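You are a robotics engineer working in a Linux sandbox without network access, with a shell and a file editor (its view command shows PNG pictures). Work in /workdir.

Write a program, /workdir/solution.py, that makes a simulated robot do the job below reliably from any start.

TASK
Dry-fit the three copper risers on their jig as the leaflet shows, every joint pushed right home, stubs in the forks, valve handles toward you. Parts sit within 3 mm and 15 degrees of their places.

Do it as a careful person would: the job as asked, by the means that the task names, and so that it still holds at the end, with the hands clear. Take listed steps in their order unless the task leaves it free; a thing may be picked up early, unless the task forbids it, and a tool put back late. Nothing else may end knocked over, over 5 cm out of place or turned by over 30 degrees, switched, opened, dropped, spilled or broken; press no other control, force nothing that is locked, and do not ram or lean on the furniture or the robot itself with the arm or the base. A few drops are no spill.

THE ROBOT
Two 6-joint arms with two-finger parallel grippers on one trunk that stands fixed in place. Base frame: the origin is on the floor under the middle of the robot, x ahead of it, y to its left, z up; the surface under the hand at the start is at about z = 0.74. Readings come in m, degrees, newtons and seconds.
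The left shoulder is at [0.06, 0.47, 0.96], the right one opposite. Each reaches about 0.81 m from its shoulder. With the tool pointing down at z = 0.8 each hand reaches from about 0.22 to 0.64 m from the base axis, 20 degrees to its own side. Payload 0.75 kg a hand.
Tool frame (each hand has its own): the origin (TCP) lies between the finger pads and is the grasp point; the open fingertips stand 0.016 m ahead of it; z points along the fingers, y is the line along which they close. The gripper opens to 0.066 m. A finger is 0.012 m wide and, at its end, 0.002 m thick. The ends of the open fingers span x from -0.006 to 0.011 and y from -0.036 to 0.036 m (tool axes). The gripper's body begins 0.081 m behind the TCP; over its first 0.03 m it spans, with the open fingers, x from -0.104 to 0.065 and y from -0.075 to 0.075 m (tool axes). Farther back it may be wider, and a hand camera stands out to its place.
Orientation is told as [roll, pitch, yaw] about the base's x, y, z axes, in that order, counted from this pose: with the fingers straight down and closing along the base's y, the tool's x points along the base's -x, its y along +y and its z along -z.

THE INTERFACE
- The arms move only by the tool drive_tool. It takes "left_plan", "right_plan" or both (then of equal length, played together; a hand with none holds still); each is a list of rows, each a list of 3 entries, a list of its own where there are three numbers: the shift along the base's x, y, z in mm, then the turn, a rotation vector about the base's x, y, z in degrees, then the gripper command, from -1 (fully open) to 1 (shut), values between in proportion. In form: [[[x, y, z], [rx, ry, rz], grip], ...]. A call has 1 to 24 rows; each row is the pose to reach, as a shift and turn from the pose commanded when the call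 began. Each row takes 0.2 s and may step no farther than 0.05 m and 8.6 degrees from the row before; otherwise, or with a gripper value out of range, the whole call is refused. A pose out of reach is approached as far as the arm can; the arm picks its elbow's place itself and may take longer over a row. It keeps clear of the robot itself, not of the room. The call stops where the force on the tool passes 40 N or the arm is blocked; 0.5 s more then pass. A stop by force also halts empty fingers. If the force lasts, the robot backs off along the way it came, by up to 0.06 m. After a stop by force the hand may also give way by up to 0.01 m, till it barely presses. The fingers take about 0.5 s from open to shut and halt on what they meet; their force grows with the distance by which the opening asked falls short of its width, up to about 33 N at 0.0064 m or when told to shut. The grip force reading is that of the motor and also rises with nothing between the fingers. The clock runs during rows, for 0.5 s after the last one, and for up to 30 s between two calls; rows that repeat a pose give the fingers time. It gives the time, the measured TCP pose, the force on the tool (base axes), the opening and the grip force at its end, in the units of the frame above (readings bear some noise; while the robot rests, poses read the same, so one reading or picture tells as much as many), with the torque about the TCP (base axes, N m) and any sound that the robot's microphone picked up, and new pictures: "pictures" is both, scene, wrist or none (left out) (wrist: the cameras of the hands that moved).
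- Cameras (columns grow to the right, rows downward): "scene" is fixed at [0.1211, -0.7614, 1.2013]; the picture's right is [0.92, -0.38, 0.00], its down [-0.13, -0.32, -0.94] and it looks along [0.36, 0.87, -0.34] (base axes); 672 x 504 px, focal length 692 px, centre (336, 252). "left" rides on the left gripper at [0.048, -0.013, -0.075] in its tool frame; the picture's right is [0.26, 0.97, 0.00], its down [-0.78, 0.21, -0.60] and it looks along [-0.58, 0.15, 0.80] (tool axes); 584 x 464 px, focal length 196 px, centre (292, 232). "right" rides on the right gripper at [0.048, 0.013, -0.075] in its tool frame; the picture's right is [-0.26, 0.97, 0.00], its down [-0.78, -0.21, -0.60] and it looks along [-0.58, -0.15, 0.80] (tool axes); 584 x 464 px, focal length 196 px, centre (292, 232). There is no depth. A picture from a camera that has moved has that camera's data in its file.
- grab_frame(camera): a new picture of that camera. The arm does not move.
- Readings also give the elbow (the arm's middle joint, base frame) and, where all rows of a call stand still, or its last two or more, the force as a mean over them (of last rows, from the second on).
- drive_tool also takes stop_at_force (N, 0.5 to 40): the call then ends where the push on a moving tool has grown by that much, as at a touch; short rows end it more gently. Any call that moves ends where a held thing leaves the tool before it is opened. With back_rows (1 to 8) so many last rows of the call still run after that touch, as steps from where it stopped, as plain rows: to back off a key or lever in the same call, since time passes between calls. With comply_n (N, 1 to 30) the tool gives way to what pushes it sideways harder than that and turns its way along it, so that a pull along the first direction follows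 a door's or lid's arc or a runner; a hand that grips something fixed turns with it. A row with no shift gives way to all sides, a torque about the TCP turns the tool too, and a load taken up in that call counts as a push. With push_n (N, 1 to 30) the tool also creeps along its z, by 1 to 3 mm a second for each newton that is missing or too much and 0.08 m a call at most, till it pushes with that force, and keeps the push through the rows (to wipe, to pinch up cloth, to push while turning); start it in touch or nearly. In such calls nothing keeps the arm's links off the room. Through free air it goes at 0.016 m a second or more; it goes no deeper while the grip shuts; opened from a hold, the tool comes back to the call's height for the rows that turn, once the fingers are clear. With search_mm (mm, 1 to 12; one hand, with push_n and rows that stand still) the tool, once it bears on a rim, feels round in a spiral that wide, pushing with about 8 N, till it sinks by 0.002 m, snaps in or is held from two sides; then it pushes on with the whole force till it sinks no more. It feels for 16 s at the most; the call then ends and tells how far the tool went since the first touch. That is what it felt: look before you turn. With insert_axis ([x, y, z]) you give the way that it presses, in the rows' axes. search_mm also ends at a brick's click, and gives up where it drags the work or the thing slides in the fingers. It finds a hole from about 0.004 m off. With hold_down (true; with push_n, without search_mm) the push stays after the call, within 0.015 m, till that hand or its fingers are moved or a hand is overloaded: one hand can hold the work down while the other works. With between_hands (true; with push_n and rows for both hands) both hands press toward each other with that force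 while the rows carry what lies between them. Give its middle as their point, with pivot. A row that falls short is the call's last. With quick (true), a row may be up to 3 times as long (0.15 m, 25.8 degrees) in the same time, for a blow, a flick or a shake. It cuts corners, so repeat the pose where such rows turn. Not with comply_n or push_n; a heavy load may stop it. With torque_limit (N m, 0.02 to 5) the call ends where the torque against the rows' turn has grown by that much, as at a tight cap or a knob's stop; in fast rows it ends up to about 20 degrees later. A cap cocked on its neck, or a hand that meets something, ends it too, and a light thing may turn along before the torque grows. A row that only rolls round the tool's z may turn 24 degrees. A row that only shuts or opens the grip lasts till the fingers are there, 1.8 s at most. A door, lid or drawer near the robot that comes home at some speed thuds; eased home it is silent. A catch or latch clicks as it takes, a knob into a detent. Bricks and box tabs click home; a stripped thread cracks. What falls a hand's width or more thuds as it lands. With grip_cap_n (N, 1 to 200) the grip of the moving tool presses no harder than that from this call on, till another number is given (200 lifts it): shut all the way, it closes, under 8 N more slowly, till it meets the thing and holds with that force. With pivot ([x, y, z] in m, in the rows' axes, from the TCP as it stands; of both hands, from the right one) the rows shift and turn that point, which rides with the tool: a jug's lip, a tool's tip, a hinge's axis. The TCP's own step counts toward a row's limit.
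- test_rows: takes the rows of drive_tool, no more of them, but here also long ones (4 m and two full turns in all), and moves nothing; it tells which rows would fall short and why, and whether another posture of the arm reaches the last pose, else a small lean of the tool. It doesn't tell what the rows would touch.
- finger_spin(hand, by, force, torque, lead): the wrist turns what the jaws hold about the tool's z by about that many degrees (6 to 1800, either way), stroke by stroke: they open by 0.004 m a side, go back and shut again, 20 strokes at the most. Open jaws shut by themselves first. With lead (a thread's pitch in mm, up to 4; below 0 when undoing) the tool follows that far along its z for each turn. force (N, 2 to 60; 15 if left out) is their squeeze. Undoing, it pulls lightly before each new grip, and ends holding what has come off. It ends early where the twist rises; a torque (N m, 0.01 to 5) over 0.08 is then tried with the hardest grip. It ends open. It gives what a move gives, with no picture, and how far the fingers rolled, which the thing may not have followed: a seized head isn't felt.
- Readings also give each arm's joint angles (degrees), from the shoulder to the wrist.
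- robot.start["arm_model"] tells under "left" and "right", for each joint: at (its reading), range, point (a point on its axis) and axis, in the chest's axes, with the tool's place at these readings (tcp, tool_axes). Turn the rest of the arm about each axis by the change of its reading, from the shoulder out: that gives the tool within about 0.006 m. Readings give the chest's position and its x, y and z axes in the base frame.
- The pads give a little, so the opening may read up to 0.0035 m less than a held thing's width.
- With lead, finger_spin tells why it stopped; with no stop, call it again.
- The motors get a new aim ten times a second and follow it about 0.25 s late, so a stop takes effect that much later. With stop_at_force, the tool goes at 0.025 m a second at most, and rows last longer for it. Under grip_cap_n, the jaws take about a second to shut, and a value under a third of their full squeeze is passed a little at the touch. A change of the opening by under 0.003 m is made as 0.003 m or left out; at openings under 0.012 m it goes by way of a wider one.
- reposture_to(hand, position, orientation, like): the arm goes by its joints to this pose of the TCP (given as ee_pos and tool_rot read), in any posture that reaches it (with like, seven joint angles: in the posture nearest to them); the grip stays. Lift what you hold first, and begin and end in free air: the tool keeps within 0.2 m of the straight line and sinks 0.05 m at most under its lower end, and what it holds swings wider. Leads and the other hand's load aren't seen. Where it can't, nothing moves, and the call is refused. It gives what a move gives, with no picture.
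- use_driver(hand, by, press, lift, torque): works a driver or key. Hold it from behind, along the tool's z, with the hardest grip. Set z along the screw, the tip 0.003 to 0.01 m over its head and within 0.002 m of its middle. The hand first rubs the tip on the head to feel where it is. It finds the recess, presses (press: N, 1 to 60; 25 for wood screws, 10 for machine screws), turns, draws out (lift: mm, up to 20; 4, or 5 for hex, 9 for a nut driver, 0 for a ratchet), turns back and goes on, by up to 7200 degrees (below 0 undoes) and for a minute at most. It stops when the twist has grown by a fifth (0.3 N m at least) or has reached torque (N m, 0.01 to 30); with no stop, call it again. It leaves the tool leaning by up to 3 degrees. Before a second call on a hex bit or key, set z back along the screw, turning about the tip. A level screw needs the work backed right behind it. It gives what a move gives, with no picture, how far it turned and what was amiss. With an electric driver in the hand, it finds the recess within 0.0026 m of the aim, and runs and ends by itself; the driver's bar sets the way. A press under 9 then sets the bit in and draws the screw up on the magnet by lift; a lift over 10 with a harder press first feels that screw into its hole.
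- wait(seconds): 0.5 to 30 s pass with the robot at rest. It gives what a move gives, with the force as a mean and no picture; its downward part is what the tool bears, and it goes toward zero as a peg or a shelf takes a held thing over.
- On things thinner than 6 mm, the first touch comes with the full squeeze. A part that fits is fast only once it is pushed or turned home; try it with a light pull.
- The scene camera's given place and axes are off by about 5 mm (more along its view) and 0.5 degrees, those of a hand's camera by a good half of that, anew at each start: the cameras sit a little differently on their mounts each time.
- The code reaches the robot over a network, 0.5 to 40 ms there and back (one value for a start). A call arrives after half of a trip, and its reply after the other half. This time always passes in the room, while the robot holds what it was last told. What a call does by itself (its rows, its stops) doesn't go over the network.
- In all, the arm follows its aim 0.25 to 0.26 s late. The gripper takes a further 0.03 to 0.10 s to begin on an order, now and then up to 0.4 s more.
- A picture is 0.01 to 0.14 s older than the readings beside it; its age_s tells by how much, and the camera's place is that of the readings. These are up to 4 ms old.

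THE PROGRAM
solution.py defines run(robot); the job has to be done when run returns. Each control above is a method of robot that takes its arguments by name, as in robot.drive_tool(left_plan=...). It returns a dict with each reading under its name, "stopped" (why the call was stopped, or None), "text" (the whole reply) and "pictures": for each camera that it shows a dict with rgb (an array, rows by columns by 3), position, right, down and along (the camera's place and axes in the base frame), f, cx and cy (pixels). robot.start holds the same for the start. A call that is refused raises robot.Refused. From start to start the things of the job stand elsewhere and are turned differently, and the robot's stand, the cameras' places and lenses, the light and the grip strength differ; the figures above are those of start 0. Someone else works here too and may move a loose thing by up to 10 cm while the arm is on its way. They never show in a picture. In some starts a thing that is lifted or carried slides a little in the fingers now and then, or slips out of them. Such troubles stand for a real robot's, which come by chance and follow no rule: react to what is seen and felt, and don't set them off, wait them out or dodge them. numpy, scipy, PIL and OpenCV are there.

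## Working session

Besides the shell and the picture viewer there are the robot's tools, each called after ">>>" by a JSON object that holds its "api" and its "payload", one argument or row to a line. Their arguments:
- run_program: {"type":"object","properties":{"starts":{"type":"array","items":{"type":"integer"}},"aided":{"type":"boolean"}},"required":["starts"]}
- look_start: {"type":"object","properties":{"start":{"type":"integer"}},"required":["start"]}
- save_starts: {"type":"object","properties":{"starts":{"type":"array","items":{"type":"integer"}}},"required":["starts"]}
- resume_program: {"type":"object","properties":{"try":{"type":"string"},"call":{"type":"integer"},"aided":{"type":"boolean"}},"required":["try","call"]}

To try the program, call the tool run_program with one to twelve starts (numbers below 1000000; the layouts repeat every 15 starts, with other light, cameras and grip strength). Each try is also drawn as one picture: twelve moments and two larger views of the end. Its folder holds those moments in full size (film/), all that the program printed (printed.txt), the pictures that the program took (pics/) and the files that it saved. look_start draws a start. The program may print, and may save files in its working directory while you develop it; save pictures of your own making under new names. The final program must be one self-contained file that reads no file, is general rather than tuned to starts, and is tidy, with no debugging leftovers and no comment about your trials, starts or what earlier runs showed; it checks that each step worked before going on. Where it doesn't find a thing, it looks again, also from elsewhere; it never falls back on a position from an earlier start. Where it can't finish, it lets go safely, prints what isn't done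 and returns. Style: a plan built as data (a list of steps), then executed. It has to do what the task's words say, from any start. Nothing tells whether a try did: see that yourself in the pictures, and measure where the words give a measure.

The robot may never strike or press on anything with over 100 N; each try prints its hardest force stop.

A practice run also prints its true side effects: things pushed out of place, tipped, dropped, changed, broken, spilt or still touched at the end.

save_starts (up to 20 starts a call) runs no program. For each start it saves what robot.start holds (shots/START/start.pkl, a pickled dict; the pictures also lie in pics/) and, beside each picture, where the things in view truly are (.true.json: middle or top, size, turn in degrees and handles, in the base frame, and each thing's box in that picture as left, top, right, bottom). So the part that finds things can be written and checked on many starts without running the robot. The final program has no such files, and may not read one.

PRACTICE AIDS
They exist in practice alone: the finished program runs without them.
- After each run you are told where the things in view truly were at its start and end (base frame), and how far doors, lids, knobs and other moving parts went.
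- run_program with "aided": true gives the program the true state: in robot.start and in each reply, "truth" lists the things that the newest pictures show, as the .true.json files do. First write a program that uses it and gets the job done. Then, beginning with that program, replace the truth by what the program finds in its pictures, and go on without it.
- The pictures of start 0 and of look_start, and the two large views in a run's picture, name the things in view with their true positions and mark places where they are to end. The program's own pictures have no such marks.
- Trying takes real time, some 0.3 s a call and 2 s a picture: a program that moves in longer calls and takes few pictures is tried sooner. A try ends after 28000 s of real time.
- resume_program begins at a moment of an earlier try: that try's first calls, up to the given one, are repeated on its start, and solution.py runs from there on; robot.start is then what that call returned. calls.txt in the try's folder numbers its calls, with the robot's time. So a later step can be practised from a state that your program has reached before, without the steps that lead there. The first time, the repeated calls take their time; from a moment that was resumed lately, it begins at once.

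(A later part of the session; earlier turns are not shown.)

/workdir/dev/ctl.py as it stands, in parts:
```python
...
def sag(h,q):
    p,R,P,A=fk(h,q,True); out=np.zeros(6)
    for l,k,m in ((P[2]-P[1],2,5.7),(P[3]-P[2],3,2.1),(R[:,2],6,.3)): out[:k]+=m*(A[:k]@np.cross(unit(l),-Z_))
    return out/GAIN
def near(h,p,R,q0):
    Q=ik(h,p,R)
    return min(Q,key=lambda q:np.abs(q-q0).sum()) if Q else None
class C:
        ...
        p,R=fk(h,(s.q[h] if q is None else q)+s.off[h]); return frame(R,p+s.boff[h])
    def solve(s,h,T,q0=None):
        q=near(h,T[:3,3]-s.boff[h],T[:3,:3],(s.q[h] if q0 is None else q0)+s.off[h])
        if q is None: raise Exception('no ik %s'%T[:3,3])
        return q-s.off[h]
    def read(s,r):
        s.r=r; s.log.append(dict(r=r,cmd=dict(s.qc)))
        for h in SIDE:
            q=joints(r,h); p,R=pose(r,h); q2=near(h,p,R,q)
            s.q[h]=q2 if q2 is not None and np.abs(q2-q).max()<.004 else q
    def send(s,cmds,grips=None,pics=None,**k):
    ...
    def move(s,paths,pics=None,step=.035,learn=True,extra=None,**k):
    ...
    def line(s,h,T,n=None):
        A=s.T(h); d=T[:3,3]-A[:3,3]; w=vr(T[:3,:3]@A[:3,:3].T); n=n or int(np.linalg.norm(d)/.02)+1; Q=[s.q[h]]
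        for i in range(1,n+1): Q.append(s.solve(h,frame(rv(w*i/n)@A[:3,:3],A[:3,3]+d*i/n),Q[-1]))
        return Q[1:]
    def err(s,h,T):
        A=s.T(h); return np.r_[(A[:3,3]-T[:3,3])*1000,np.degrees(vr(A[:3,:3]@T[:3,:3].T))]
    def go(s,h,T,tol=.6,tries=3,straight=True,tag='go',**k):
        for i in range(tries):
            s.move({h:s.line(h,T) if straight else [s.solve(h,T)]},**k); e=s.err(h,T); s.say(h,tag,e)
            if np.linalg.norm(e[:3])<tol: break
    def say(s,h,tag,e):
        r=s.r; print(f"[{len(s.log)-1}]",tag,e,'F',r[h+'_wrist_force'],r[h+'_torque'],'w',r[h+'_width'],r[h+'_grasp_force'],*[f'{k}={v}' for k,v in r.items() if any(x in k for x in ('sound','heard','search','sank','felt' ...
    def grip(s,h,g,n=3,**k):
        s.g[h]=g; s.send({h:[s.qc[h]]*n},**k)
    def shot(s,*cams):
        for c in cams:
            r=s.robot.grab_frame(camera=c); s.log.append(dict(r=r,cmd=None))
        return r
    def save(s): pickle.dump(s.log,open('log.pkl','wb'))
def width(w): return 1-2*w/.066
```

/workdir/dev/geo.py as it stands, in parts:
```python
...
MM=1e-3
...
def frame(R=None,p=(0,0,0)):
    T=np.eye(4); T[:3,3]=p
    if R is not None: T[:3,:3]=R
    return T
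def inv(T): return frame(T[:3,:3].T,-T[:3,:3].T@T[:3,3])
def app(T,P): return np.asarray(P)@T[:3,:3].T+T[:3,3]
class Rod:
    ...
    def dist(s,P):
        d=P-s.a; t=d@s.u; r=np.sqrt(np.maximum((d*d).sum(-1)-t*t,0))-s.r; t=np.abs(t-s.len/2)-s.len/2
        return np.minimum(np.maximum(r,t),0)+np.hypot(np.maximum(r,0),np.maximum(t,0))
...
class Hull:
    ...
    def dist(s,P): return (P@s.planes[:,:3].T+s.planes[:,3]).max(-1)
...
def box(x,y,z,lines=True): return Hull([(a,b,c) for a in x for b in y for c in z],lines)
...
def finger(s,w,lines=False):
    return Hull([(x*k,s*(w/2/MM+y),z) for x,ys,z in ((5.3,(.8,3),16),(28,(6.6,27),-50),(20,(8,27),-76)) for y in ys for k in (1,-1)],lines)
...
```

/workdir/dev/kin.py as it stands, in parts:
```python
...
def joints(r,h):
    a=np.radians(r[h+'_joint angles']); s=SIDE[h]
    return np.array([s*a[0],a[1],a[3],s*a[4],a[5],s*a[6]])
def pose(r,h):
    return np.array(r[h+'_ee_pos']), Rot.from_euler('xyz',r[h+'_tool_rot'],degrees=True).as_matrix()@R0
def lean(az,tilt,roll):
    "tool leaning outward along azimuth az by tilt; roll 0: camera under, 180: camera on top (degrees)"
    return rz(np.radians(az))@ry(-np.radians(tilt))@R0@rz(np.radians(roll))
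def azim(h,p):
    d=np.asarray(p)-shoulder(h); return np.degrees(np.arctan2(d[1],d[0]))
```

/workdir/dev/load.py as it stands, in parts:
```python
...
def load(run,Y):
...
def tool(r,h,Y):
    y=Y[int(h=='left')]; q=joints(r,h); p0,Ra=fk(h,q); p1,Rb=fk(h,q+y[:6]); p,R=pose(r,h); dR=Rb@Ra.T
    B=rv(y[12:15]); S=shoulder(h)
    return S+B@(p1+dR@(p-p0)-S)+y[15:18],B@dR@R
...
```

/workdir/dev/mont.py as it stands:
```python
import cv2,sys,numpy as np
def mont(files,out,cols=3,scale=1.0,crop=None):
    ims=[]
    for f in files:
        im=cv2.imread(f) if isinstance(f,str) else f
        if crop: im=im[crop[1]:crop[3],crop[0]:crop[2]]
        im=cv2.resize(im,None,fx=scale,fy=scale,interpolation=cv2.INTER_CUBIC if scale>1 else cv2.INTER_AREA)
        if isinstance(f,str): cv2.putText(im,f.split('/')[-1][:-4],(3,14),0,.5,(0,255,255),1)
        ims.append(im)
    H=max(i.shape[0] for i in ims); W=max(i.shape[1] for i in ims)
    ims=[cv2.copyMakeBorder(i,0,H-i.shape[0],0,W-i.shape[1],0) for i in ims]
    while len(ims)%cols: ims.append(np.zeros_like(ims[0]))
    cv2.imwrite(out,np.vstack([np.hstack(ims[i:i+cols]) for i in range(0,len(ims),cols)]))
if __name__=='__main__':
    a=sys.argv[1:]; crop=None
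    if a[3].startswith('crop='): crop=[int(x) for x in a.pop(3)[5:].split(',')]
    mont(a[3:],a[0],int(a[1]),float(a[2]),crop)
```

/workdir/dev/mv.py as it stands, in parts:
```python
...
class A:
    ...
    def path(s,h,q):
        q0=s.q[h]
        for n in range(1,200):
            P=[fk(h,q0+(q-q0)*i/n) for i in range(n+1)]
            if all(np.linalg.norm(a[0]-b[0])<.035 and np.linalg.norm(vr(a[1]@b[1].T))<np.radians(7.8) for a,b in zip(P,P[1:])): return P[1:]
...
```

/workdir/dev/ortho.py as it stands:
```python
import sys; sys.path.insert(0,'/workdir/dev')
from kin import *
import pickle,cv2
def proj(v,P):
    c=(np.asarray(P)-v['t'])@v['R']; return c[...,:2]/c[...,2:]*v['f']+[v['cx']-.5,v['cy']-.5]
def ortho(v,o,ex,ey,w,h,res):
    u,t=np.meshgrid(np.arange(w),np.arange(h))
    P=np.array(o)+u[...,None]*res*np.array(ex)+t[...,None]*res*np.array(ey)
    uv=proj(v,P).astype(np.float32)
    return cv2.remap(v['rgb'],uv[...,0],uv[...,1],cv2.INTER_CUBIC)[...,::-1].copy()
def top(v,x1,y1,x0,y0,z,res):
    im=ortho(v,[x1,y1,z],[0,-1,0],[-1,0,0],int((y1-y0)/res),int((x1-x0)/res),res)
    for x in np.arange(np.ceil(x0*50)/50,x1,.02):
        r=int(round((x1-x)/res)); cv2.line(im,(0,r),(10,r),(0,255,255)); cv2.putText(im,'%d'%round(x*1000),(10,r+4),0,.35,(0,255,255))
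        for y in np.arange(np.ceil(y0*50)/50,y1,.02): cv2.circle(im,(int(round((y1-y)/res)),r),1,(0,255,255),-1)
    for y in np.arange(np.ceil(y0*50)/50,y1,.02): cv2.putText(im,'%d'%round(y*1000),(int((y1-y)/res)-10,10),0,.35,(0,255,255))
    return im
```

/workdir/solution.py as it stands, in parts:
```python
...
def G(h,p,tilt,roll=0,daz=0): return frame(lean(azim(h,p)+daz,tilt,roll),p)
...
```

```bash
cd /workdir; grep -n "^\[\|^!!" runs/007_start6/exp.txt | cut -c1-220; ls runs/007_start6/pics | grep png; python3 dev/mont.py tmp/m.png 3 1 $(ls runs/007_start6/pics/*.png | grep -v scene | grep -v 000_ | head -9)
```

```text
1:[4] go [ 0.13  1.12 -3.02  0.39  0.04  0.12] F [1.1, -1.1, 2.2] [0.06, 0.02, 0.01] w 0.0399 0.1
2:[5] go [ 0.6  -1.47  2.49 -0.7   0.14  0.57] F [-2.0, 3.6, 1.9] [0.07, 0.11, 0.01] w 0.0399 0.1
3:[6] go [-2.19 -0.51 -0.49  0.42 -0.17 -0.56] F [2.1, -0.8, 3.0] [-0.03, 0.03, 0.0] w 0.0399 0.0
4:[7] go [-0.62 -1.56  0.09 -0.29 -0.05  0.01] F [-3.2, 2.9, 3.4] [0.1, 0.02, -0.08] w 0.0399 0.0
5:[8] shut [ 1.93  0.19  0.57 -0.39 -0.1   0.72] F [-2.3, 4.5, 3.0] [0.06, -0.02, 0.0] w 0.0133 25.4
28:[10] go [ 0.43  0.23  2.56  0.15 -0.32 -0.57] F [-0.8, -0.7, -6.1] [-0.06, -0.11, -0.03] w 0.0129 25.3
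29:[12] go [-0.27  0.38 -1.51 -0.07  0.39  0.63] F [-5.8, 5.0, 0.7] [-0.09, -0.05, 0.02] w 0.0129 24.9
30:[13] go [ 1.93  0.79  4.25 -0.53 -0.38  0.25] F [-0.6, -0.5, 4.2] [0.13, 0.16, 0.04] w 0.0129 25.5
31:[14] go [ 3.85  0.83  3.58 -0.39 -0.37  0.32] F [-4.8, 5.3, 6.1] [0.03, 0.14, -0.07] w 0.0129 24.3
32:[15] go [ 5.06  1.63  4.16 -0.41 -0.23  0.61] F [2.8, 1.4, 7.2] [0.04, 0.41, -0.01] w 0.0129 25.1
33:[19] z1 [ 3.03 -0.35  6.69 -0.57 -0.86 -0.05] F [0.7, 2.6, 12.5] [0.18, 0.64, -0.26] w 0.0129 25.0
34:[20] z-2 [ 3.78  0.23  9.13 -0.95 -0.67  0.33] F [0.4, 1.3, 14.9] [0.3, 0.83, -0.07] w 0.0129 24.8
35:[21] z-5 [ 4.52 -0.26 13.22 -1.01 -0.76  0.35] F [0.0, 0.6, 14.0] [0.09, 0.83, -0.2] w 0.0129 24.9
36:[22] z-8 [ 4.82 -0.12 16.41 -1.09 -0.58  0.6 ] F [0.8, 1.8, 15.6] [0.09, 0.86, -0.09] w 0.0129 25.5
37:[23] z-12 [ 3.63 -1.46 20.29 -1.11 -0.9   0.09] F [-3.5, 3.6, 19.9] [0.32, 1.02, -0.2] w 0.0129 25.4
38:[24] z-16 [ 4.35 -2.12 23.64 -1.78 -1.31  0.1 ] F [-2.4, 4.7, 21.9] [0.32, 0.98, -0.12] w 0.0129 24.7
39:[25] z-20 [10.65 -8.39 26.15 -2.7  -3.76 -0.42] F [-2.1, 4.0, 17.3] [0.32, 1.03, -0.19] w 0.0129 24.6
60:[29] push [ 15.45 -11.03  -5.22  -3.87  -4.62   0.22] F [0.3, 3.2, 20.3] [0.45, 1.4, -0.14] w 0.0129 25.2
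83:[33] open [22.9  -1.23 -7.92 -3.78 -4.58  1.4 ] F [5.4, -0.5, 16.6] [0.22, 1.38, -0.14] w 0.0396 0.0
84:!! stopped in row 4 (left hand): the force on the tool passed its limit at 47 N (the readings are from after the stop); the commanded pose is now the measured one
85:[34] go [ 20.01   1.04 -66.32  -3.94  -2.55   1.87] F [2.9, -2.1, -0.2] [0.05, 0.06, 0.02] w 0.0399 0.0
000_left.png
000_right.png
000_scene.png
012_left.png
014_left.png
020_left.png
021_right.png
022_scene.png
031_left.png
032_right.png
033_scene.png
035_left.png
036_right.png
037_scene.png
040_left.png
041_right.png
042_scene.png
```

View /workdir/tmp/m.png

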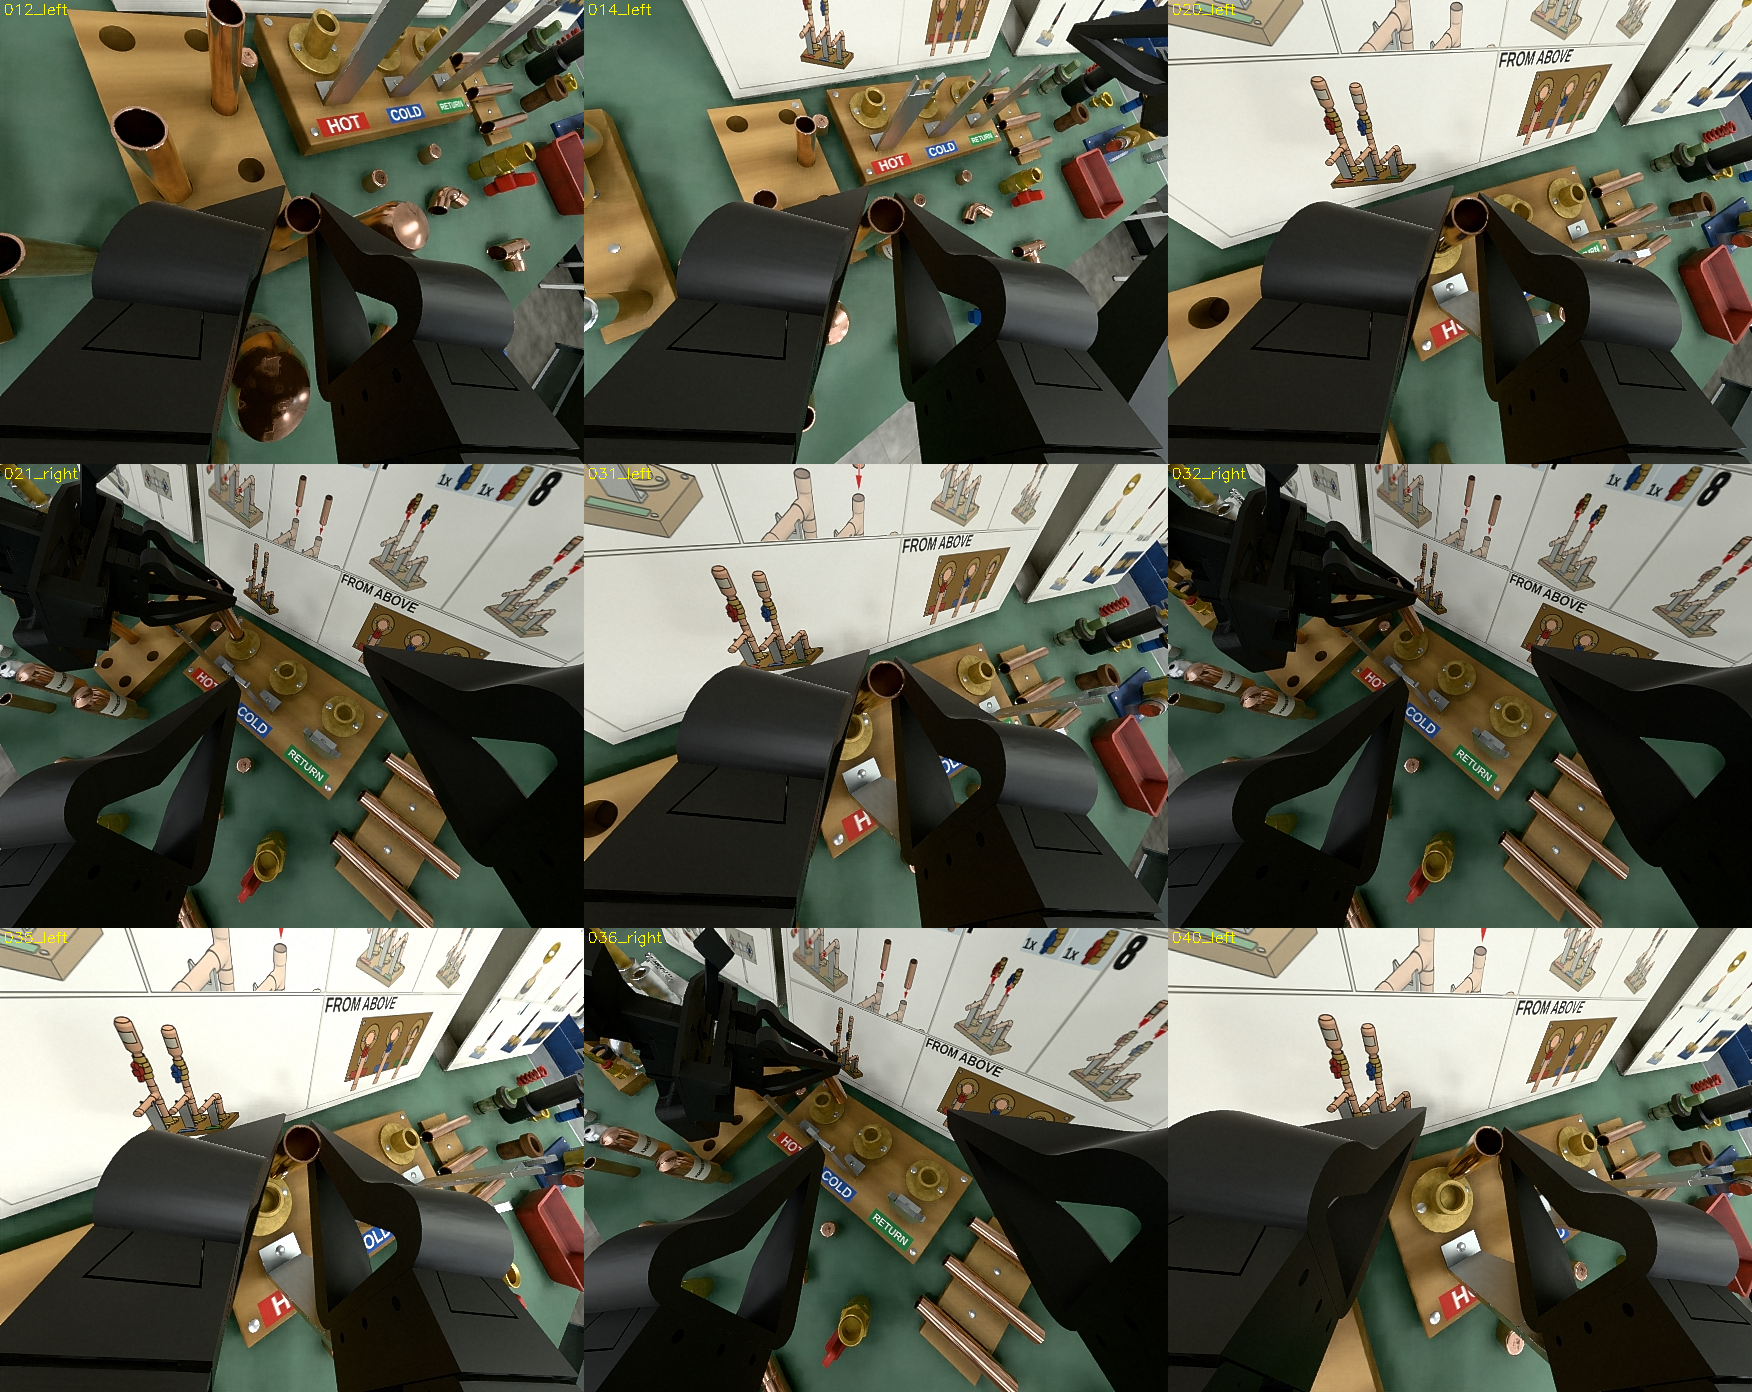

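```bash
cd /workdir; cat > tmp/a.py <<'E'
import sys; sys.path.insert(0,'/workdir/dev')
from ctl import *
L=pickle.load(open('runs/007_start6/log.pkl','rb')); h='left'; qp=None
for i,l in enumerate(L[:14]):
    if not l['cmd']: continue
    q=joints(l['r'],h); q=near(h,*pose(l['r'],h),q); qc=l['cmd'][h]
    if qp is not None: print(i,'dq',np.degrees(q-qp),'q-qc-sag',np.degrees(q-qc-sag(h,q)),len(l['args'].get(h+'_plan',[])),np.degrees(q).round(0))
    qp=q
E
python3 tmp/a.py; head -75 runs/006_start6/exp.txt | grep -v wait | cut -c1-75
```

```text
2 dq [ 0.05 -0.02  0.07 -0.02  0.05  0.05] q-qc-sag [-0.15  0.76 -0.43 -0.09  0.15 -0.3 ] 0 [ -0. -20. 100.   0.  80.  -0.]
3 dq [-32.65  24.42  23.56   4.08 -72.02 128.2 ] q-qc-sag [ 0.13 -0.56 -0.27  2.69 -0.02 -3.38] 24 [-33.   4. 124.   4.   8. 128.]
4 dq [ -9.33   7.15   6.67  -3.4  -20.96  42.44] q-qc-sag [ 0.3  -0.47 -0.4  -1.1  -0.01  0.79] 8 [-42.  11. 131.   1. -13. 171.]
5 dq [ -0.26  14.19   0.32   1.28 -15.16  -2.4 ] q-qc-sag [ 0.04 -1.03  0.39 -0.43  0.1  -0.27] 5 [-42.  26. 131.   2. -28. 168.]
6 dq [-0.08  0.19  0.32  0.3  -0.    1.21] q-qc-sag [-0.44 -0.84 -0.29 -0.13  0.1   0.24] 2 [-42.  26. 131.   3. -28. 169.]
7 dq [ 0.01  0.17 -0.23 -0.08 -0.31 -0.76] q-qc-sag [-0.43 -0.68  0.48 -0.21 -0.22  0.18] 2 [-42.  26. 131.   3. -29. 169.]
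8 dq [ 0.22  0.01 -0.12 -0.77  0.    0.34] q-qc-sag [ 0.02 -0.67  0.38 -0.83  0.1   0.69] 3 [-42.  26. 131.   2. -29. 169.]
10 dq [  0.24 -13.56  -0.1    2.26  13.85  -0.68] q-qc-sag [ 0.26  0.39  0.47  1.72  0.17 -1.34] 5 [-42.  12. 131.   4. -15. 168.]
12 dq [  1.69  21.38 -41.11   2.63  20.3   -4.15] q-qc-sag [-0.29 -0.77  0.59  2.31  0.22 -2.82] 10 [-40.  34.  90.   7.   5. 164.]
13 dq [ 0.33  4.74  0.94  8.84 -6.61 -8.26] q-qc-sag [ 0.05 -1.21 -0.36  3.72 -0.13 -3.65] 4 [-40.  39.  91.  16.  -1. 156.]
start t 6.9 q [-0.08  0.3   1.45 -0.1   0.25 -0.5 ] p [ -5.5  -7.  -13.1] [
j0 3 t 16.1 q [ 3.02  0.4   1.35 -0.2  -0.25 -0.4 ] p [-26.9  17.7 -12.4] [
j0 2.5 t 19.7 q [ 2.62  0.4   1.35  0.4  -0.45 -0.7 ] p [-24.   15.8 -12.1]
j0 2 t 20.8 q [ 2.12  0.4   1.35  0.5  -0.45 -0.9 ] p [-20.6  12.4 -12.1] [
j0 1.5 t 21.9 q [ 1.72  0.4   1.25  0.2   0.05 -0.6 ] p [-18.1   8.  -13. ]
j0 1 t 23.1 q [ 1.22  0.6   1.05  0.3   0.15 -0.8 ] p [-14.3   5.3 -13.2] [
j0 0.5 t 24.2 q [ 0.82  0.6   1.05 -0.4  -0.25 -0.3 ] p [ -9.7   2.4 -12.7]
j0 0 t 25.3 q [ 0.12  0.6   0.95  0.1   0.25 -0.3 ] p [ -5.7  -3.  -12.9] [
j0 -3 t 26.4 q [-2.98  0.7   0.75  0.1   0.35 -0.3 ] p [ 16.1 -27.  -12.8] 
j0 -2.5 t 30.1 q [-2.78  0.8   0.65 -0.   -0.25 -0.3 ] p [ 16.3 -23.9 -11.4
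j0 -2 t 31.2 q [-2.18  0.8   0.65 -0.   -0.05 -0.3 ] p [ 12.  -19.7 -11.8] 
j0 -1.5 t 32.3 q [-1.78  0.8   0.65 -0.1  -0.15 -0.3 ] p [  9.5 -16.5 -12. 
j0 -1 t 33.4 q [-1.38  0.8   0.65 -0.1   0.35 -0.2 ] p [  6.3 -14.9 -12.9] 
j0 0 t 34.6 q [-0.28  0.8   0.65 -0.    0.45 -0.2 ] p [ -2.2  -5.9 -12.9] [
j1 3 t 35.7 q [-0.28  3.6   0.55  0.4   0.35 -0.7 ] p [ -5.7  -7.8 -41.5] [
j1 2.5 t 39.3 q [-0.18  3.6   0.55 -0.3   0.05 -0.4 ] p [ -4.2  -7.8 -41.2]
j1 2 t 40.5 q [-0.18  3.6   0.55 -0.2   0.05 -0.4 ] p [ -4.2  -7.6 -41.1] [
j1 1.5 t 41.6 q [-0.18  3.6   0.55 -0.3   0.25 -0.3 ] p [ -4.5  -7.9 -41.1]
j1 1 t 42.7 q [-0.18  3.1   0.55 -0.    0.25 -0.3 ] p [ -4.6  -6.9 -36.2] [
j1 0.5 t 43.8 q [-0.18  2.5   0.55 -0.2  -0.05 -0.4 ] p [ -3.1  -5.8 -29.2]
j1 0 t 45.0 q [-0.18  2.    0.55  0.2  -0.25 -0.4 ] p [ -2.5  -4.5 -23.9] [
j1 -3 t 46.1 q [-0.18 -0.9   0.55 -0.    0.05 -0.7 ] p [-0.4 -3.2  5.9] [3.
j1 -2.5 t 49.7 q [-0.18 -1.    0.55  0.2   0.25 -0.6 ] p [-0.9 -2.8  6.3] [
j1 -2 t 50.8 q [-0.18 -1.    0.55 -0.2  -0.15 -0.4 ] p [ 0.4 -2.8  7.5] [0.
j1 -1.5 t 52.0 q [-0.18 -1.    0.55 -0.2  -0.05 -0.4 ] p [ 0.2 -2.9  7.2] [
j1 -1 t 53.1 q [-0.18 -0.6   0.55  0.1   0.05 -0.4 ] p [-0.9 -2.9  2.6] [-1
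j1 0 t 54.2 q [-0.18  0.3   0.75 -0.1  -0.15 -0.3 ] p [-1.5 -4.  -7.8] [-1.
j2 3 t 55.3 q [-0.18  0.3   4.45  0.1  -0.55 -0.2 ] p [-15.4 -16.3 -31.8] [
j2 2.5 t 59.0 q [-0.18  0.4   4.25  0.1  -0.45 -0.5 ] p [-14.5 -15.7 -30.8]
j2 2 t 60.1 q [-0.18  0.4   3.35 -0.3  -0.15 -0.3 ] p [-11.3 -13.9 -26.5] [
j2 1.5 t 61.2 q [-0.18  0.5   2.95 -0.1  -0.15 -0.3 ] p [ -9.9 -11.8 -23.7]
j2 1 t 62.3 q [-0.18  0.5   2.25  0.1  -0.15 -0.3 ] p [ -8.   -9.1 -19.7] [
j2 0.5 t 63.5 q [-0.18  0.5   1.65 -0.3   0.05 -0.2 ] p [ -5.6  -8.3 -17.1]
j2 0 t 64.6 q [-0.18  0.6   1.15 -0.2   0.05 -0.1 ] p [ -3.8  -6.1 -13.5] [
j2 -3 t 65.7 q [-0.18  0.6  -1.45 -0.6  -0.25 -0.  ] p [6.6 2.6 4.3] [-4.4,
j2 -2.5 t 69.3 q [-0.08  0.6  -1.55  0.5  -0.05 -0.7 ] p [5.  4.2 4.2] [-3.
j2 -2 t 70.5 q [-0.08  0.6  -1.45 -0.    0.15 -0.7 ] p [5.1 3.1 3.4] [0.2, 
j2 -1.5 t 71.6 q [-0.08  0.6  -0.65 -0.   -0.55 -0.6 ] p [ 3.5  1.5 -1.1] [
j2 -1 t 72.7 q [-0.08  0.6  -0.55  0.3  -0.15 -0.6 ] p [ 1.9  1.  -2.3] [1.
j2 0 t 73.8 q [-0.08  0.6   0.75 -0.1  -0.45 -0.4 ] p [ -1.5  -3.2 -10. ] [
j3 3 t 75.0 q [-0.08  0.6   0.75  3.   -0.15 -0.4 ] p [ -5.7   0.6 -10.8] [
j3 2.5 t 78.6 q [-0.08  0.7   0.75  3.2  -0.15 -0.6 ] p [ -6.    0.9 -11.1]
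j3 2 t 79.7 q [-0.08  0.7   0.75  2.   -0.05 -0.5 ] p [ -5.1  -1.  -11.5] [
j3 1.5 t 80.9 q [-0.08  0.7   0.65  1.1   0.05 -0.  ] p [ -4.1  -2.2 -11.8]
j3 1 t 82.0 q [-0.08  0.7   0.65  1.5  -0.05 -0.6 ] p [ -4.5  -1.5 -11.8] [
j3 0.5 t 83.1 q [-0.08  0.7   0.75  0.8  -0.05 -0.4 ] p [ -3.5  -2.6 -11.9]
j3 0 t 84.2 q [-0.08  0.7   0.75  0.3  -0.05 -0.5 ] p [ -3.2  -3.  -12. ] [
j3 -3 t 85.3 q [-0.08  0.7   0.75 -2.9   0.15 -0.5 ] p [  0.6  -7.9 -12.6] 
j3 -2.5 t 89.0 q [-0.08  0.8   0.65 -2.4  -0.15 -0.5 ] p [  0.5  -6.6 -12. 
j3 -2 t 90.1 q [-0.08  0.8   0.65 -1.6  -0.05 -0.7 ] p [ -0.6  -5.8 -12.3] 
j3 -1.5 t 91.3 q [-0.08  0.8   0.65 -1.1   0.05 -0.8 ] p [ -1.6  -5.3 -12.9
j3 -1 t 92.5 q [-0.08  0.8   0.65 -1.3  -0.15 -0.3 ] p [ -1.   -5.1 -12.8] 
j3 0 t 93.6 q [-0.08  0.8   0.65 -0.4   0.05 -0.3 ] p [ -2.6  -4.3 -12.6] [
j4 3 t 94.7 q [-0.08  0.8   0.75 -0.    2.75 -0.3 ] p [ -9.1  -9.3 -18.2] [
j4 2.5 t 98.3 q [-0.08  0.8   0.75 -0.3   2.15 -0.3 ] p [ -7.7  -8.7 -17.6]
j4 2 t 99.5 q [-0.08  0.8   0.75  0.2   2.05 -0.3 ] p [ -7.8  -7.5 -17.4] [
j4 1.5 t 100.6 q [-0.08  0.8   0.75 -0.1   1.75 -0.3 ] p [ -6.8  -7.1 -16.8
j4 1 t 101.7 q [-0.08  0.8   0.75  0.2   1.25 -0.3 ] p [ -6.   -5.8 -15.9] 
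j4 0.5 t 102.8 q [-0.08  0.9   0.65 -0.    0.75 -0.3 ] p [ -4.6  -5.  -14.8
j4 0 t 104.0 q [-0.08  0.9   0.65 -0.1  -0.05 -0.2 ] p [ -2.8  -3.7 -13.2] 
j4 -3 t 105.1 q [-0.08  0.9   0.75 -0.1  -3.25 -0.2 ] p [ 3.7  2.6 -7.1] [2
j4 -2.5 t 108.7 q [-0.08  0.9   0.75 -0.   -2.85 -0.2 ] p [ 2.5  1.6 -8.3] 
```

```bash
cd /workdir; head -94 runs/006_start6/exp.txt | grep -B1 "wait" | grep -v "^--" | cut -c1-100; sed -n 76,94p runs/006_start6/exp.txt | cut -c1-90; cat > tmp/a.py <<'E'
import pickle
L=pickle.load(open('runs/007_start6/log.pkl','rb'))
r=L[8]['r']; print([k for k in r]); print(r['truth'][0] if 'truth' in r else None); print(L[29]['r']['text'][:600]); print(L[34]['r']['text'][:400])
E
python3 tmp/a.py
```

```text
start t 6.9 q [-0.08  0.3   1.45 -0.1   0.25 -0.5 ] p [ -5.5  -7.  -13.1] [-4.8, -4.7, 0.8] [-0.06, 
wait t 7.9 q [-0.08  0.3   1.45 -0.   -0.15 -0.5 ] p [ -4.6  -6.  -12.2] [-3.8, -3.2, 2.0] [-0.07, 0
wait t 9.4 q [-0.08  0.3   1.35 -0.   -0.15 -0.5 ] p [ -4.5  -5.9 -12.2] [-3.6, -1.9, 0.5] [-0.12, 0
wait t 14.9 q [-0.18  0.4   1.35 -0.   -0.15 -0.5 ] p [ -4.2  -5.7 -12.3] [-2.2, -3.4, 1.5] [-0.05, 
j0 3 t 16.1 q [ 3.02  0.4   1.35 -0.2  -0.25 -0.4 ] p [-26.9  17.7 -12.4] [-2.6, -2.2, 0.2] [-0.03, 
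   wait t 18.6 q [ 3.02  0.4   1.35 -0.2  -0.25 -0.4 ] p [-26.8  17.8 -12.5] [-1.9, -2.3, 1.8] [0.0,
j0 -3 t 26.4 q [-2.98  0.7   0.75  0.1   0.35 -0.3 ] p [ 16.1 -27.  -12.8] [-5.0, -3.8, 0.2] [0.02, 
   wait t 28.9 q [-2.98  0.8   0.65  0.1   0.35 -0.3 ] p [ 16.4 -26.8 -12.6] [-5.2, -4.8, 0.0] [0.02
j1 3 t 35.7 q [-0.28  3.6   0.55  0.4   0.35 -0.7 ] p [ -5.7  -7.8 -41.5] [-3.6, -3.4, 0.8] [0.07, 0
   wait t 38.2 q [-0.28  3.6   0.55  0.2   0.25 -0.7 ] p [ -5.3  -7.7 -41.5] [-2.0, -2.2, 0.9] [-0.0
j1 -3 t 46.1 q [-0.18 -0.9   0.55 -0.    0.05 -0.7 ] p [-0.4 -3.2  5.9] [3.8, 2.9, -2.5] [-0.07, 0.0
   wait t 48.6 q [-0.18 -1.    0.55 -0.    0.05 -0.6 ] p [-0.4 -2.9  6.4] [3.8, 2.6, -2.0] [-0.06, 0
j2 3 t 55.3 q [-0.18  0.3   4.45  0.1  -0.55 -0.2 ] p [-15.4 -16.3 -31.8] [-1.6, -0.5, 1.3] [0.05, -
   wait t 57.9 q [-0.18  0.3   4.45  0.1  -0.55 -0.2 ] p [-15.5 -16.4 -32. ] [-1.2, -0.4, 0.6] [0.06
j2 -3 t 65.7 q [-0.18  0.6  -1.45 -0.6  -0.25 -0.  ] p [6.6 2.6 4.3] [-4.4, -5.0, -0.5] [-0.01, 0.01
   wait t 68.2 q [-0.08  0.6  -1.45 -0.6  -0.25  0.1 ] p [6.8 3.  4.7] [-3.5, -4.2, 0.5] [0.01, 0.04
j3 3 t 75.0 q [-0.08  0.6   0.75  3.   -0.15 -0.4 ] p [ -5.7   0.6 -10.8] [-2.4, -1.3, 1.0] [0.04, -
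   wait t 77.5 q [-0.08  0.7   0.75  3.   -0.15 -0.4 ] p [ -5.8   0.6 -11. ] [-1.7, -2.3, 0.9] [0.03
j3 -3 t 85.3 q [-0.08  0.7   0.75 -2.9   0.15 -0.5 ] p [  0.6  -7.9 -12.6] [-3.0, -2.5, 1.0] [-0.07,
   wait t 87.9 q [-0.08  0.8   0.65 -2.9   0.15 -0.5 ] p [  0.7  -7.8 -12.6] [-2.9, -1.8, 0.7] [-0.1
j4 3 t 94.7 q [-0.08  0.8   0.75 -0.    2.75 -0.3 ] p [ -9.1  -9.3 -18.2] [-0.3, -0.4, 0.9] [0.0, -0
   wait t 97.2 q [-0.08  0.8   0.75 -0.    2.75 -0.3 ] p [ -9.2  -9.3 -18.4] [0.7, 0.4, -0.1] [-0.03
j4 -3 t 105.1 q [-0.08  0.9   0.75 -0.1  -3.25 -0.2 ] p [ 3.7  2.6 -7.1] [2.2, 2.8, 0.7] [-0.05, 0.0
   wait t 107.6 q [-0.08  0.9   0.75 -0.1  -3.25 -0.2 ] p [ 3.5  2.5 -7.5] [2.1, 1.8, 0.5] [-0.06, 0
j5 3 t 114.3 q [-0.08  0.9   0.75  0.3  -0.15  2.  ] p [ -3.5  -2.9 -13.8] [-2.5, -4.0, -0.6] [0.05,
   wait t 116.9 q [-0.08  0.9   0.75  0.3  -0.15  2.1 ] p [ -3.4  -2.8 -13.7] [-2.9, -2.4, 0.2] [0.0
j5 -3 t 124.7 q [ 0.02  0.9   0.65 -0.    0.05 -2.9 ] p [ -3.6  -3.3 -14. ] [-0.7, 0.3, -0.3] [0.01,
   wait t 127.2 q [ 0.02  0.9   0.65 -0.    0.05 -2.9 ] p [ -3.6  -3.3 -14. ] [-0.7, -0.5, 0.8] [0.0
j4 -2 t 109.9 q [-0.08  0.9   0.85  0.1  -2.65 -0.2 ] p [ 1.8  1.4 -9.2] [0.8, 1.4, -0.3] 
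j4 -1.5 t 111.0 q [-0.08  0.9   0.85 -0.3  -1.65 -0.  ] p [  0.   -1.  -10.9] [-2.3, -1.2,
j4 -1 t 112.1 q [-0.08  0.9   0.75  0.3  -0.95 -0.8 ] p [ -2.   -1.3 -12.2] [-3.0, -1.5, 0
j4 0 t 113.2 q [-0.08  0.9   0.75  0.2   0.15 -0.8 ] p [ -4.1  -3.7 -14.4] [-3.0, -3.6, -0
j5 3 t 114.3 q [-0.08  0.9   0.75  0.3  -0.15  2.  ] p [ -3.5  -2.9 -13.8] [-2.5, -4.0, -0
   wait t 116.9 q [-0.08  0.9   0.75  0.3  -0.15  2.1 ] p [ -3.4  -2.8 -13.7] [-2.9, -2.4,
j5 2.5 t 118.0 q [-0.08  0.9   0.75  0.2  -0.15  2.1 ] p [ -3.3  -2.9 -13.7] [0.6, -0.4, 0
j5 2 t 119.1 q [-0.08  0.9   0.65 -0.    0.15  1.9 ] p [ -3.5  -4.  -14.2] [-3.8, -3.5, 1.
j5 1.5 t 120.2 q [-0.08  0.9   0.75 -0.   -0.35  1.5 ] p [ -2.8  -3.1 -13.5] [2.0, 2.7, 0.
j5 1 t 121.4 q [ 0.02  0.9   0.75 -0.3  -0.15  1.5 ] p [ -2.6  -3.8 -13.7] [0.8, 0.1, 0.3]
j5 0.5 t 122.5 q [ 0.02  0.9   0.65 -0.3   0.15  0.7 ] p [ -3.3  -4.1 -14.2] [-3.4, -2.3, 
j5 0 t 123.6 q [ 0.02  0.9   0.65 -0.   -0.15  0.1 ] p [ -3.2  -3.1 -13.7] [-2.5, -0.9, 0.
j5 -3 t 124.7 q [ 0.02  0.9   0.65 -0.    0.05 -2.9 ] p [ -3.6  -3.3 -14. ] [-0.7, 0.3, -0
   wait t 127.2 q [ 0.02  0.9   0.65 -0.    0.05 -2.9 ] p [ -3.6  -3.3 -14. ] [-0.7, -0.5,
j5 -2.5 t 128.4 q [ 0.02  0.9   0.65 -0.    0.15 -2.9 ] p [ -3.6  -3.8 -14.3] [-0.6, -0.4,
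j5 -2 t 129.5 q [ 0.02  0.9   0.65 -0.    0.15 -2.7 ] p [ -3.6  -3.7 -14.2] [-1.1, -2.6, 0
j5 -1.5 t 130.6 q [ 0.02  0.9   0.65 -0.    0.15 -2.5 ] p [ -3.6  -3.6 -14.2] [-1.4, -2.1,
j5 -1 t 131.7 q [ 0.02  0.9   0.65 -0.    0.15 -1.2 ] p [ -3.6  -3.6 -14.1] [-1.8, -1.1, -
j5 0 t 132.9 q [ 0.02  0.9   0.65 -0.    0.15 -0.7 ] p [ -3.6  -3.6 -14.1] [2.3, 1.4, -0.5
['stopped', 'text', 'clock', 'left_ee_pos', 'left_tool_rot', 'left_wrist_force', 'left_mean force', 'left_torque', 'left_width', 'left_grasp_force', 'left_joint angles', 'left_elbow', 'right_ee_pos', 'right_tool_rot', 'right_wrist_force', 'right_mean force', 'right_torque', 'right_width', 'right_grasp_force', 'right_joint angles', 'right_elbow', "left joints allow a turn about the tool's z of", 'chest position', 'chest axes', 'truth', 'pictures']
{'name': 'medium cut tube', 'centre': [0.409, 0.173, 0.779], 'size': [0.016, 0.016, 0.065], 'yaw': 91.0, 'tilt': 4, 'foot_top_z': [0.746, 0.812]}
clock: 37.6
left_ee_pos: [0.5497, 0.0569, 0.8311]
left_tool_rot: [13.3, 56.4, 155.5]
left_wrist_force: [0.3, 3.2, 20.3]
left_mean force: [5.17, -0.93, 15.31]
left_torque: [0.45, 1.4, -0.14]
left_width: 0.0129
left_grasp_force: 25.2
left_joint angles: [40.1, 43.1, 0.0, 88.6, -1.8, -9.1, -169.7]
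left_elbow: [0.2499, 0.3099, 1.138]
right_ee_pos: [0.5083, -0.0654, 0.8965]
right_tool_rot: [7.9, 53.9, -128.3]
right_wrist_force: [-1.1, -2.1, 1.5]
right_mean force: [-1.17, -1.25, 1.1]
right_torque: [-0.02, 0.09, 0.01]
right_width: 0.066
right_grasp_force: 0.0
right_joint angles: [42.1, 29.7, 0.0, 96.8
clock: 40.2
left_ee_pos: [0.5544, 0.0681, 0.8296]
left_tool_rot: [15.0, 54.4, 158.3]
left_wrist_force: [2.9, -2.1, -0.2]
left_torque: [0.05, 0.06, 0.02]
left_width: 0.0399
left_grasp_force: 0.0
left_joint angles: [38.8, 42.7, 0.0, 88.8, -7.5, -7.4, -162.7]
left_elbow: [0.2519, 0.3151, 1.1402]
right_ee_pos: [0.5081, -0.0651, 0.896]
right_tool_rot: [7.9, 53.9, -128.3]
right_wrist_force: [-1.0, 0.3, 
```

```bash
cd /workdir; cat > dev/col.py <<'E'
from ctl import *
def skin(s,step=3*MM):
    if isinstance(s,Rod):
        n=int(2*np.pi*s.r/step)+1; a=np.arange(n)[:,None]*2*np.pi/n; ring=np.cos(a)*s.e1+np.sin(a)*s.e2
        P=[s.a+t*s.u+s.r*ring for t in np.linspace(0,s.len,int(s.len/step)+2)]+[c+.5*s.r*ring[::2] for c in (s.a,s.b)]
        return np.vstack(P)
    lo,hi=s.pts.min(0),s.pts.max(0); G=np.stack(np.meshgrid(*[np.linspace(a,b,int((b-a)/step)+2) for a,b in zip(lo,hi)]),-1).reshape(-1,3)
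    return G[s.dist(G)>-1e-5]
def jigshape():
    S=[box((-80,35),(-120,120),(-19,0))]
    for c in (80,0,-80):
        S+=[Rod((0,c,0),(0,c,4),48,'b'),Rod((0,c,4),(0,c,22),22.3,'sbB',16),box((-50,-46),(c-14,c+14),(0,80.5)),box((-50,-46),(c-14,c-8.7),(80.5,95)),box((-50,-46),(c+8.7,c+14),(80.5,95))]
    return S
FING=finger(1,0); BODY=[box((-25,25),(-75,75),(-100,-76)),box((25,65),(-28,28),(-105,-68)),box((-110,-25),(-22,22),(-140,-85)),box((-35,35),(-40,40),(-215,-100))]
def clear(T,w,P):
    L=app(inv(T),P); F=L.copy(); F[:,1]=np.abs(F[:,1])-w/2; d=FING.dist(F)
    return d.min()*1000,min(b.dist(L).min() for b in BODY)*1000
E
cat > tmp/a.py <<'E'
import sys; sys.path.insert(0,'/workdir/dev')
from col import *
from load import tool
Y=pickle.load(open('tmp/cal45.pkl','rb'))[2]
J=frame(rz(np.radians(.4)),(.5439,.0016,.7594)); P=app(J,np.vstack([skin(s,.002) for s in jigshape()]))
L=pickle.load(open('runs/007_start6/log.pkl','rb'))
for i,l in enumerate(L):
    if l['cmd'] and i>11:
        p,R=tool(l['r'],'left',Y); t=[t for t in l['r']['truth'] if t['name'].startswith('medium') and t['centre'][1]<.12]
        print(i,np.array(clear(frame(R,p),l['r']['left_width']+.003,P)),app(inv(J),p)*1000,t and (t[0]['centre'],t[0]['tilt']))
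for tilt in (20,30,40,50,60,75,90):
    print(tilt,np.array([clear(frame(lean(-az,tilt,180),app(J,np.array([0,80,9+56])*MM)),.026,P)[0] for az in (30,40,50,60,70,80,90)]))
E
python3 tmp/a.py
```

```text
12 [32.49 59.23] [ -0.05  81.94 123.61] ([0.546, 0.084, 0.86], 5)
13 [-2.31 31.59] [ 2.36 82.26 83.38] ([0.545, 0.081, 0.819], 5)
14 [-2.13 30.11] [ 4.06 81.98 83.  ] ([0.546, 0.081, 0.819], 5)
15 [-1.49 29.76] [ 5.45 82.95 83.03] ([0.546, 0.081, 0.819], 5)
19 [-2.78 29.68] [ 3.57 80.9  82.91] ([0.546, 0.08, 0.819], 5)
20 [-2.22 29.42] [ 4.09 80.78 83.17] ([0.546, 0.08, 0.819], 6)
21 [-1.47 29.31] [ 4.86 80.82 83.69] ([0.546, 0.08, 0.819], 6)
22 [-1.04 29.23] [ 5.38 81.19 83.8 ] ([0.546, 0.08, 0.819], 6)
23 [-2.2  29.35] [ 4.   80.32 83.3 ] ([0.547, 0.08, 0.819], 6)
24 [-2.81 27.46] [ 4.95 78.83 82.8 ] ([0.548, 0.078, 0.819], 6)
25 [-2.73 18.86] [11.29 72.96 81.74] ([0.556, 0.072, 0.818], 7)
29 [-6.56  7.28] [15.95 70.41 70.11] ([0.561, 0.069, 0.807], 9)
33 [-4.89  5.08] [23.46 79.63 67.17] ([0.565, 0.066, 0.795], 7)
34 [-4.53  9.67] [20.61 81.92 68.78] ([0.564, 0.066, 0.795], 7)
20 [-2.36  0.67 -1.08 -2.13  2.83  7.78 11.58]
30 [-6.48 -5.02 -8.31 -4.26  2.04  7.38 11.6 ]
40 [-7.18 -6.94 -9.91 -4.93  1.67  7.36 11.96]
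50 [ -8.61  -8.73 -10.4   -5.14   1.73   7.71  12.65]
60 [ -8.88  -9.31 -10.4   -4.87   2.21   8.44  13.64]
75 [-8.93 -9.31 -9.78 -3.59  3.71 10.18 15.65]
90 [-8.65 -8.69 -8.61 -1.34  6.03 12.59 18.14]
```

```bash
cd /workdir; python3 - <<'E'
import re
s=open('dev/ctl.py').read()
s=s.replace('''    def go(s,h,T,tol=.6,tries=3,straight=True,tag='go',**k):
        for i in range(tries):
            s.move({h:s.line(h,T) if straight else [s.solve(h,T)]},**k)''','''    def nudge(s,h,T):
        q=s.q[h].copy(); W=np.r_[1,1,1,.05,.05,.05]
        for i in range(3):
            A=s.T(h,q); J=jac(h,q+s.off[h])*W[:,None]; e=np.r_[T[:3,3]-A[:3,3],vr(T[:3,:3]@A[:3,:3].T)]*W
            q+=np.linalg.solve(J.T@J+np.eye(6)*1e-4,J.T@e+1e-4*(s.q[h]-q))
        return [q]
    def go(s,h,T,tol=.8,tries=4,straight=True,tag='go',**k):
        for i in range(tries):
            s.move({h:s.nudge(h,T) if i else s.line(h,T) if straight else [s.solve(h,T)]},**k)''')
s=s.replace('''    def solve(s,h,T,q0=None):''','''    def seen(s,name,p):
        t=min([t for t in s.r['truth'] if name in t['name']],key=lambda t:np.linalg.norm(np.array(t['centre'])-p)); return t
    def solve(s,h,T,q0=None):''')
open('dev/ctl.py','w').write(s)
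E
cat > solution.py <<'E'
import sys; sys.path.insert(0,'/workdir/dev')
from ctl import *
def G(h,p,tilt,roll=0,daz=0,az=None): return frame(lean(azim(h,p)+daz if az is None else az,tilt,roll),p)
def up(T,z,x=0,y=0): return frame(p=(x*MM,y*MM,z*MM))@T
def run(robot):
    out=open('exp.txt','w'); c=C(robot,pickle.load(open('/workdir/tmp/cal45.pkl','rb'))[2],out)
    def tr(tag):
        t=c.seen('medium',c.T(h)[:3,3]); print('   truth',tag,t['centre'],t['tilt'],t['foot_top_z'],'tcp',c.T(h)[:3,3]*1000,file=out); return t
    try:
        c.move({h:[np.radians([0,-20,100,0,80,0])] for h in SIDE})
        J=frame(rz(np.radians(.4)),(.5439,.0016,.7594))
        c.move({'right':[c.solve('right',G('right',np.array([.50,.02,.90]),45,0))]})
        h='left'; p=app(J,np.array([-137,172,45])*MM); T=G(h,p,40,170)
        c.g[h]=width(.03)
        c.go(h,up(T,80),straight=False,tries=1); c.go(h,T); tr('before')
        c.grip(h,1); c.say(h,'shut',c.err(h,T)); c.shot('left'); tr('shut')
        c.go(h,up(T,90),tries=1); tr('up')
        p=app(J,np.array([0,80,22+58])*MM); T=G(h,p,40,170,az=-78)
        c.go(h,up(T,60),tries=1,straight=False); c.go(h,up(T,5)); c.shot('left','right'); t=tr('hover')
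        tip=2*np.array(t['centre'])-c.T(h)[:3,3]; d=np.array([.545,.08])-tip[:2]; print('shift',d*1000,file=out)
        T=up(c.T(h),-5,*d*1000)
        c.go(h,up(T,3)); tr('hover2'); c.shot('left','right')
        c.send({h:[c.qc[h]]*10},push_n=20,search_mm=5,insert_axis=[0,0,-1]); c.say(h,'search',c.err(h,T)); print(c.r['text'],file=out); tr('search')
        c.shot('left','right')
        c.r=robot.wait(seconds=1); print(c.r['text'],file=out)
        c.grip(h,width(.03)); c.say(h,'open',c.err(h,T)); tr('open')
        c.shot('left','right')
    finally: c.save(); out.close()
E
```

```text
(no output)
```

>>> {"api": "run_program", "payload": {
  "starts": [6],
  "aided": true
}}

```text
start 6: the program ran to its end; ended at 48 s after 26 calls; force stops 0; side effects: none; picture: runs/008_start6/film.png
truly, at the start (base frame, m): medium cut tube middle [0.408, 0.172, 0.778], turned 90.0 degrees; medium cut tube middle [0.456, 0.218, 0.778], turned 90.0 degrees; medium cut tube middle [0.504, 0.172, 0.778], turned 90.0 degrees; bright copper tee middle [0.29, 0.131, 0.749], turned -154.0 degrees; bright copper tee middle [0.291, -0.084, 0.749], turned 169.0 degrees; bright copper elbow middle [0.38, -0.019, 0.749], turned 176.0 degrees; long cut tube middle [0.538, -0.19, 0.754], turned 0.0 degrees; bright end cap middle [0.546, 0.14, 0.747], turned 58.0 degrees; long cut tube middle [0.49, -0.19, 0.754], turned 0.0 degrees; bright end cap middle [0.433, -0.026, 0.747], turned 80.0 degrees; long cut tube middle [0.442, -0.19, 0.754], turned 0.0 degrees; bright end cap middle [0.425, 0.062, 0.747], turned 7.0 degrees; short cut tube middle [0.306, 0.251, 0.762], turned 70.0 degrees; short cut tube middle [0.437, 0.276, 0.762], turned -10.0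 degrees; red-handled ball valve middle [0.385, -0.103, 0.765], turned -90.0 degrees; water hammer arrester middle [0.363, 0.21, 0.78], turned 49.0 degrees
truly, at the end (base frame, m): medium cut tube middle [0.548, 0.079, 0.806], turned 58.0 degrees; medium cut tube middle [0.456, 0.218, 0.778], turned 90.0 degrees; medium cut tube middle [0.504, 0.172, 0.778], turned 90.0 degrees; bright copper tee middle [0.29, 0.131, 0.749], turned -154.0 degrees; bright copper tee middle [0.291, -0.084, 0.749], turned 169.0 degrees; bright copper elbow middle [0.38, -0.019, 0.749], turned 176.0 degrees; long cut tube middle [0.538, -0.19, 0.754], turned 0.0 degrees; bright end cap middle [0.546, 0.14, 0.747], turned 58.0 degrees; long cut tube middle [0.49, -0.19, 0.754], turned 0.0 degrees; bright end cap middle [0.433, -0.026, 0.747], turned 80.0 degrees; long cut tube middle [0.442, -0.19, 0.754], turned 0.0 degrees; short cut tube middle [0.306, 0.251, 0.762], turned 70.0 degrees; short cut tube middle [0.437, 0.276, 0.762], turned -10.0 degrees; red-handled ball valve middle [0.385, -0.103, 0.765], turned -90.0 degrees; water hammer arrester middle [0.363, 0.21, 0.78], turned 49.0 degrees; blue-handled ball valve middle [0.283, 0.051, 0.765], turned -115.0 degrees
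```

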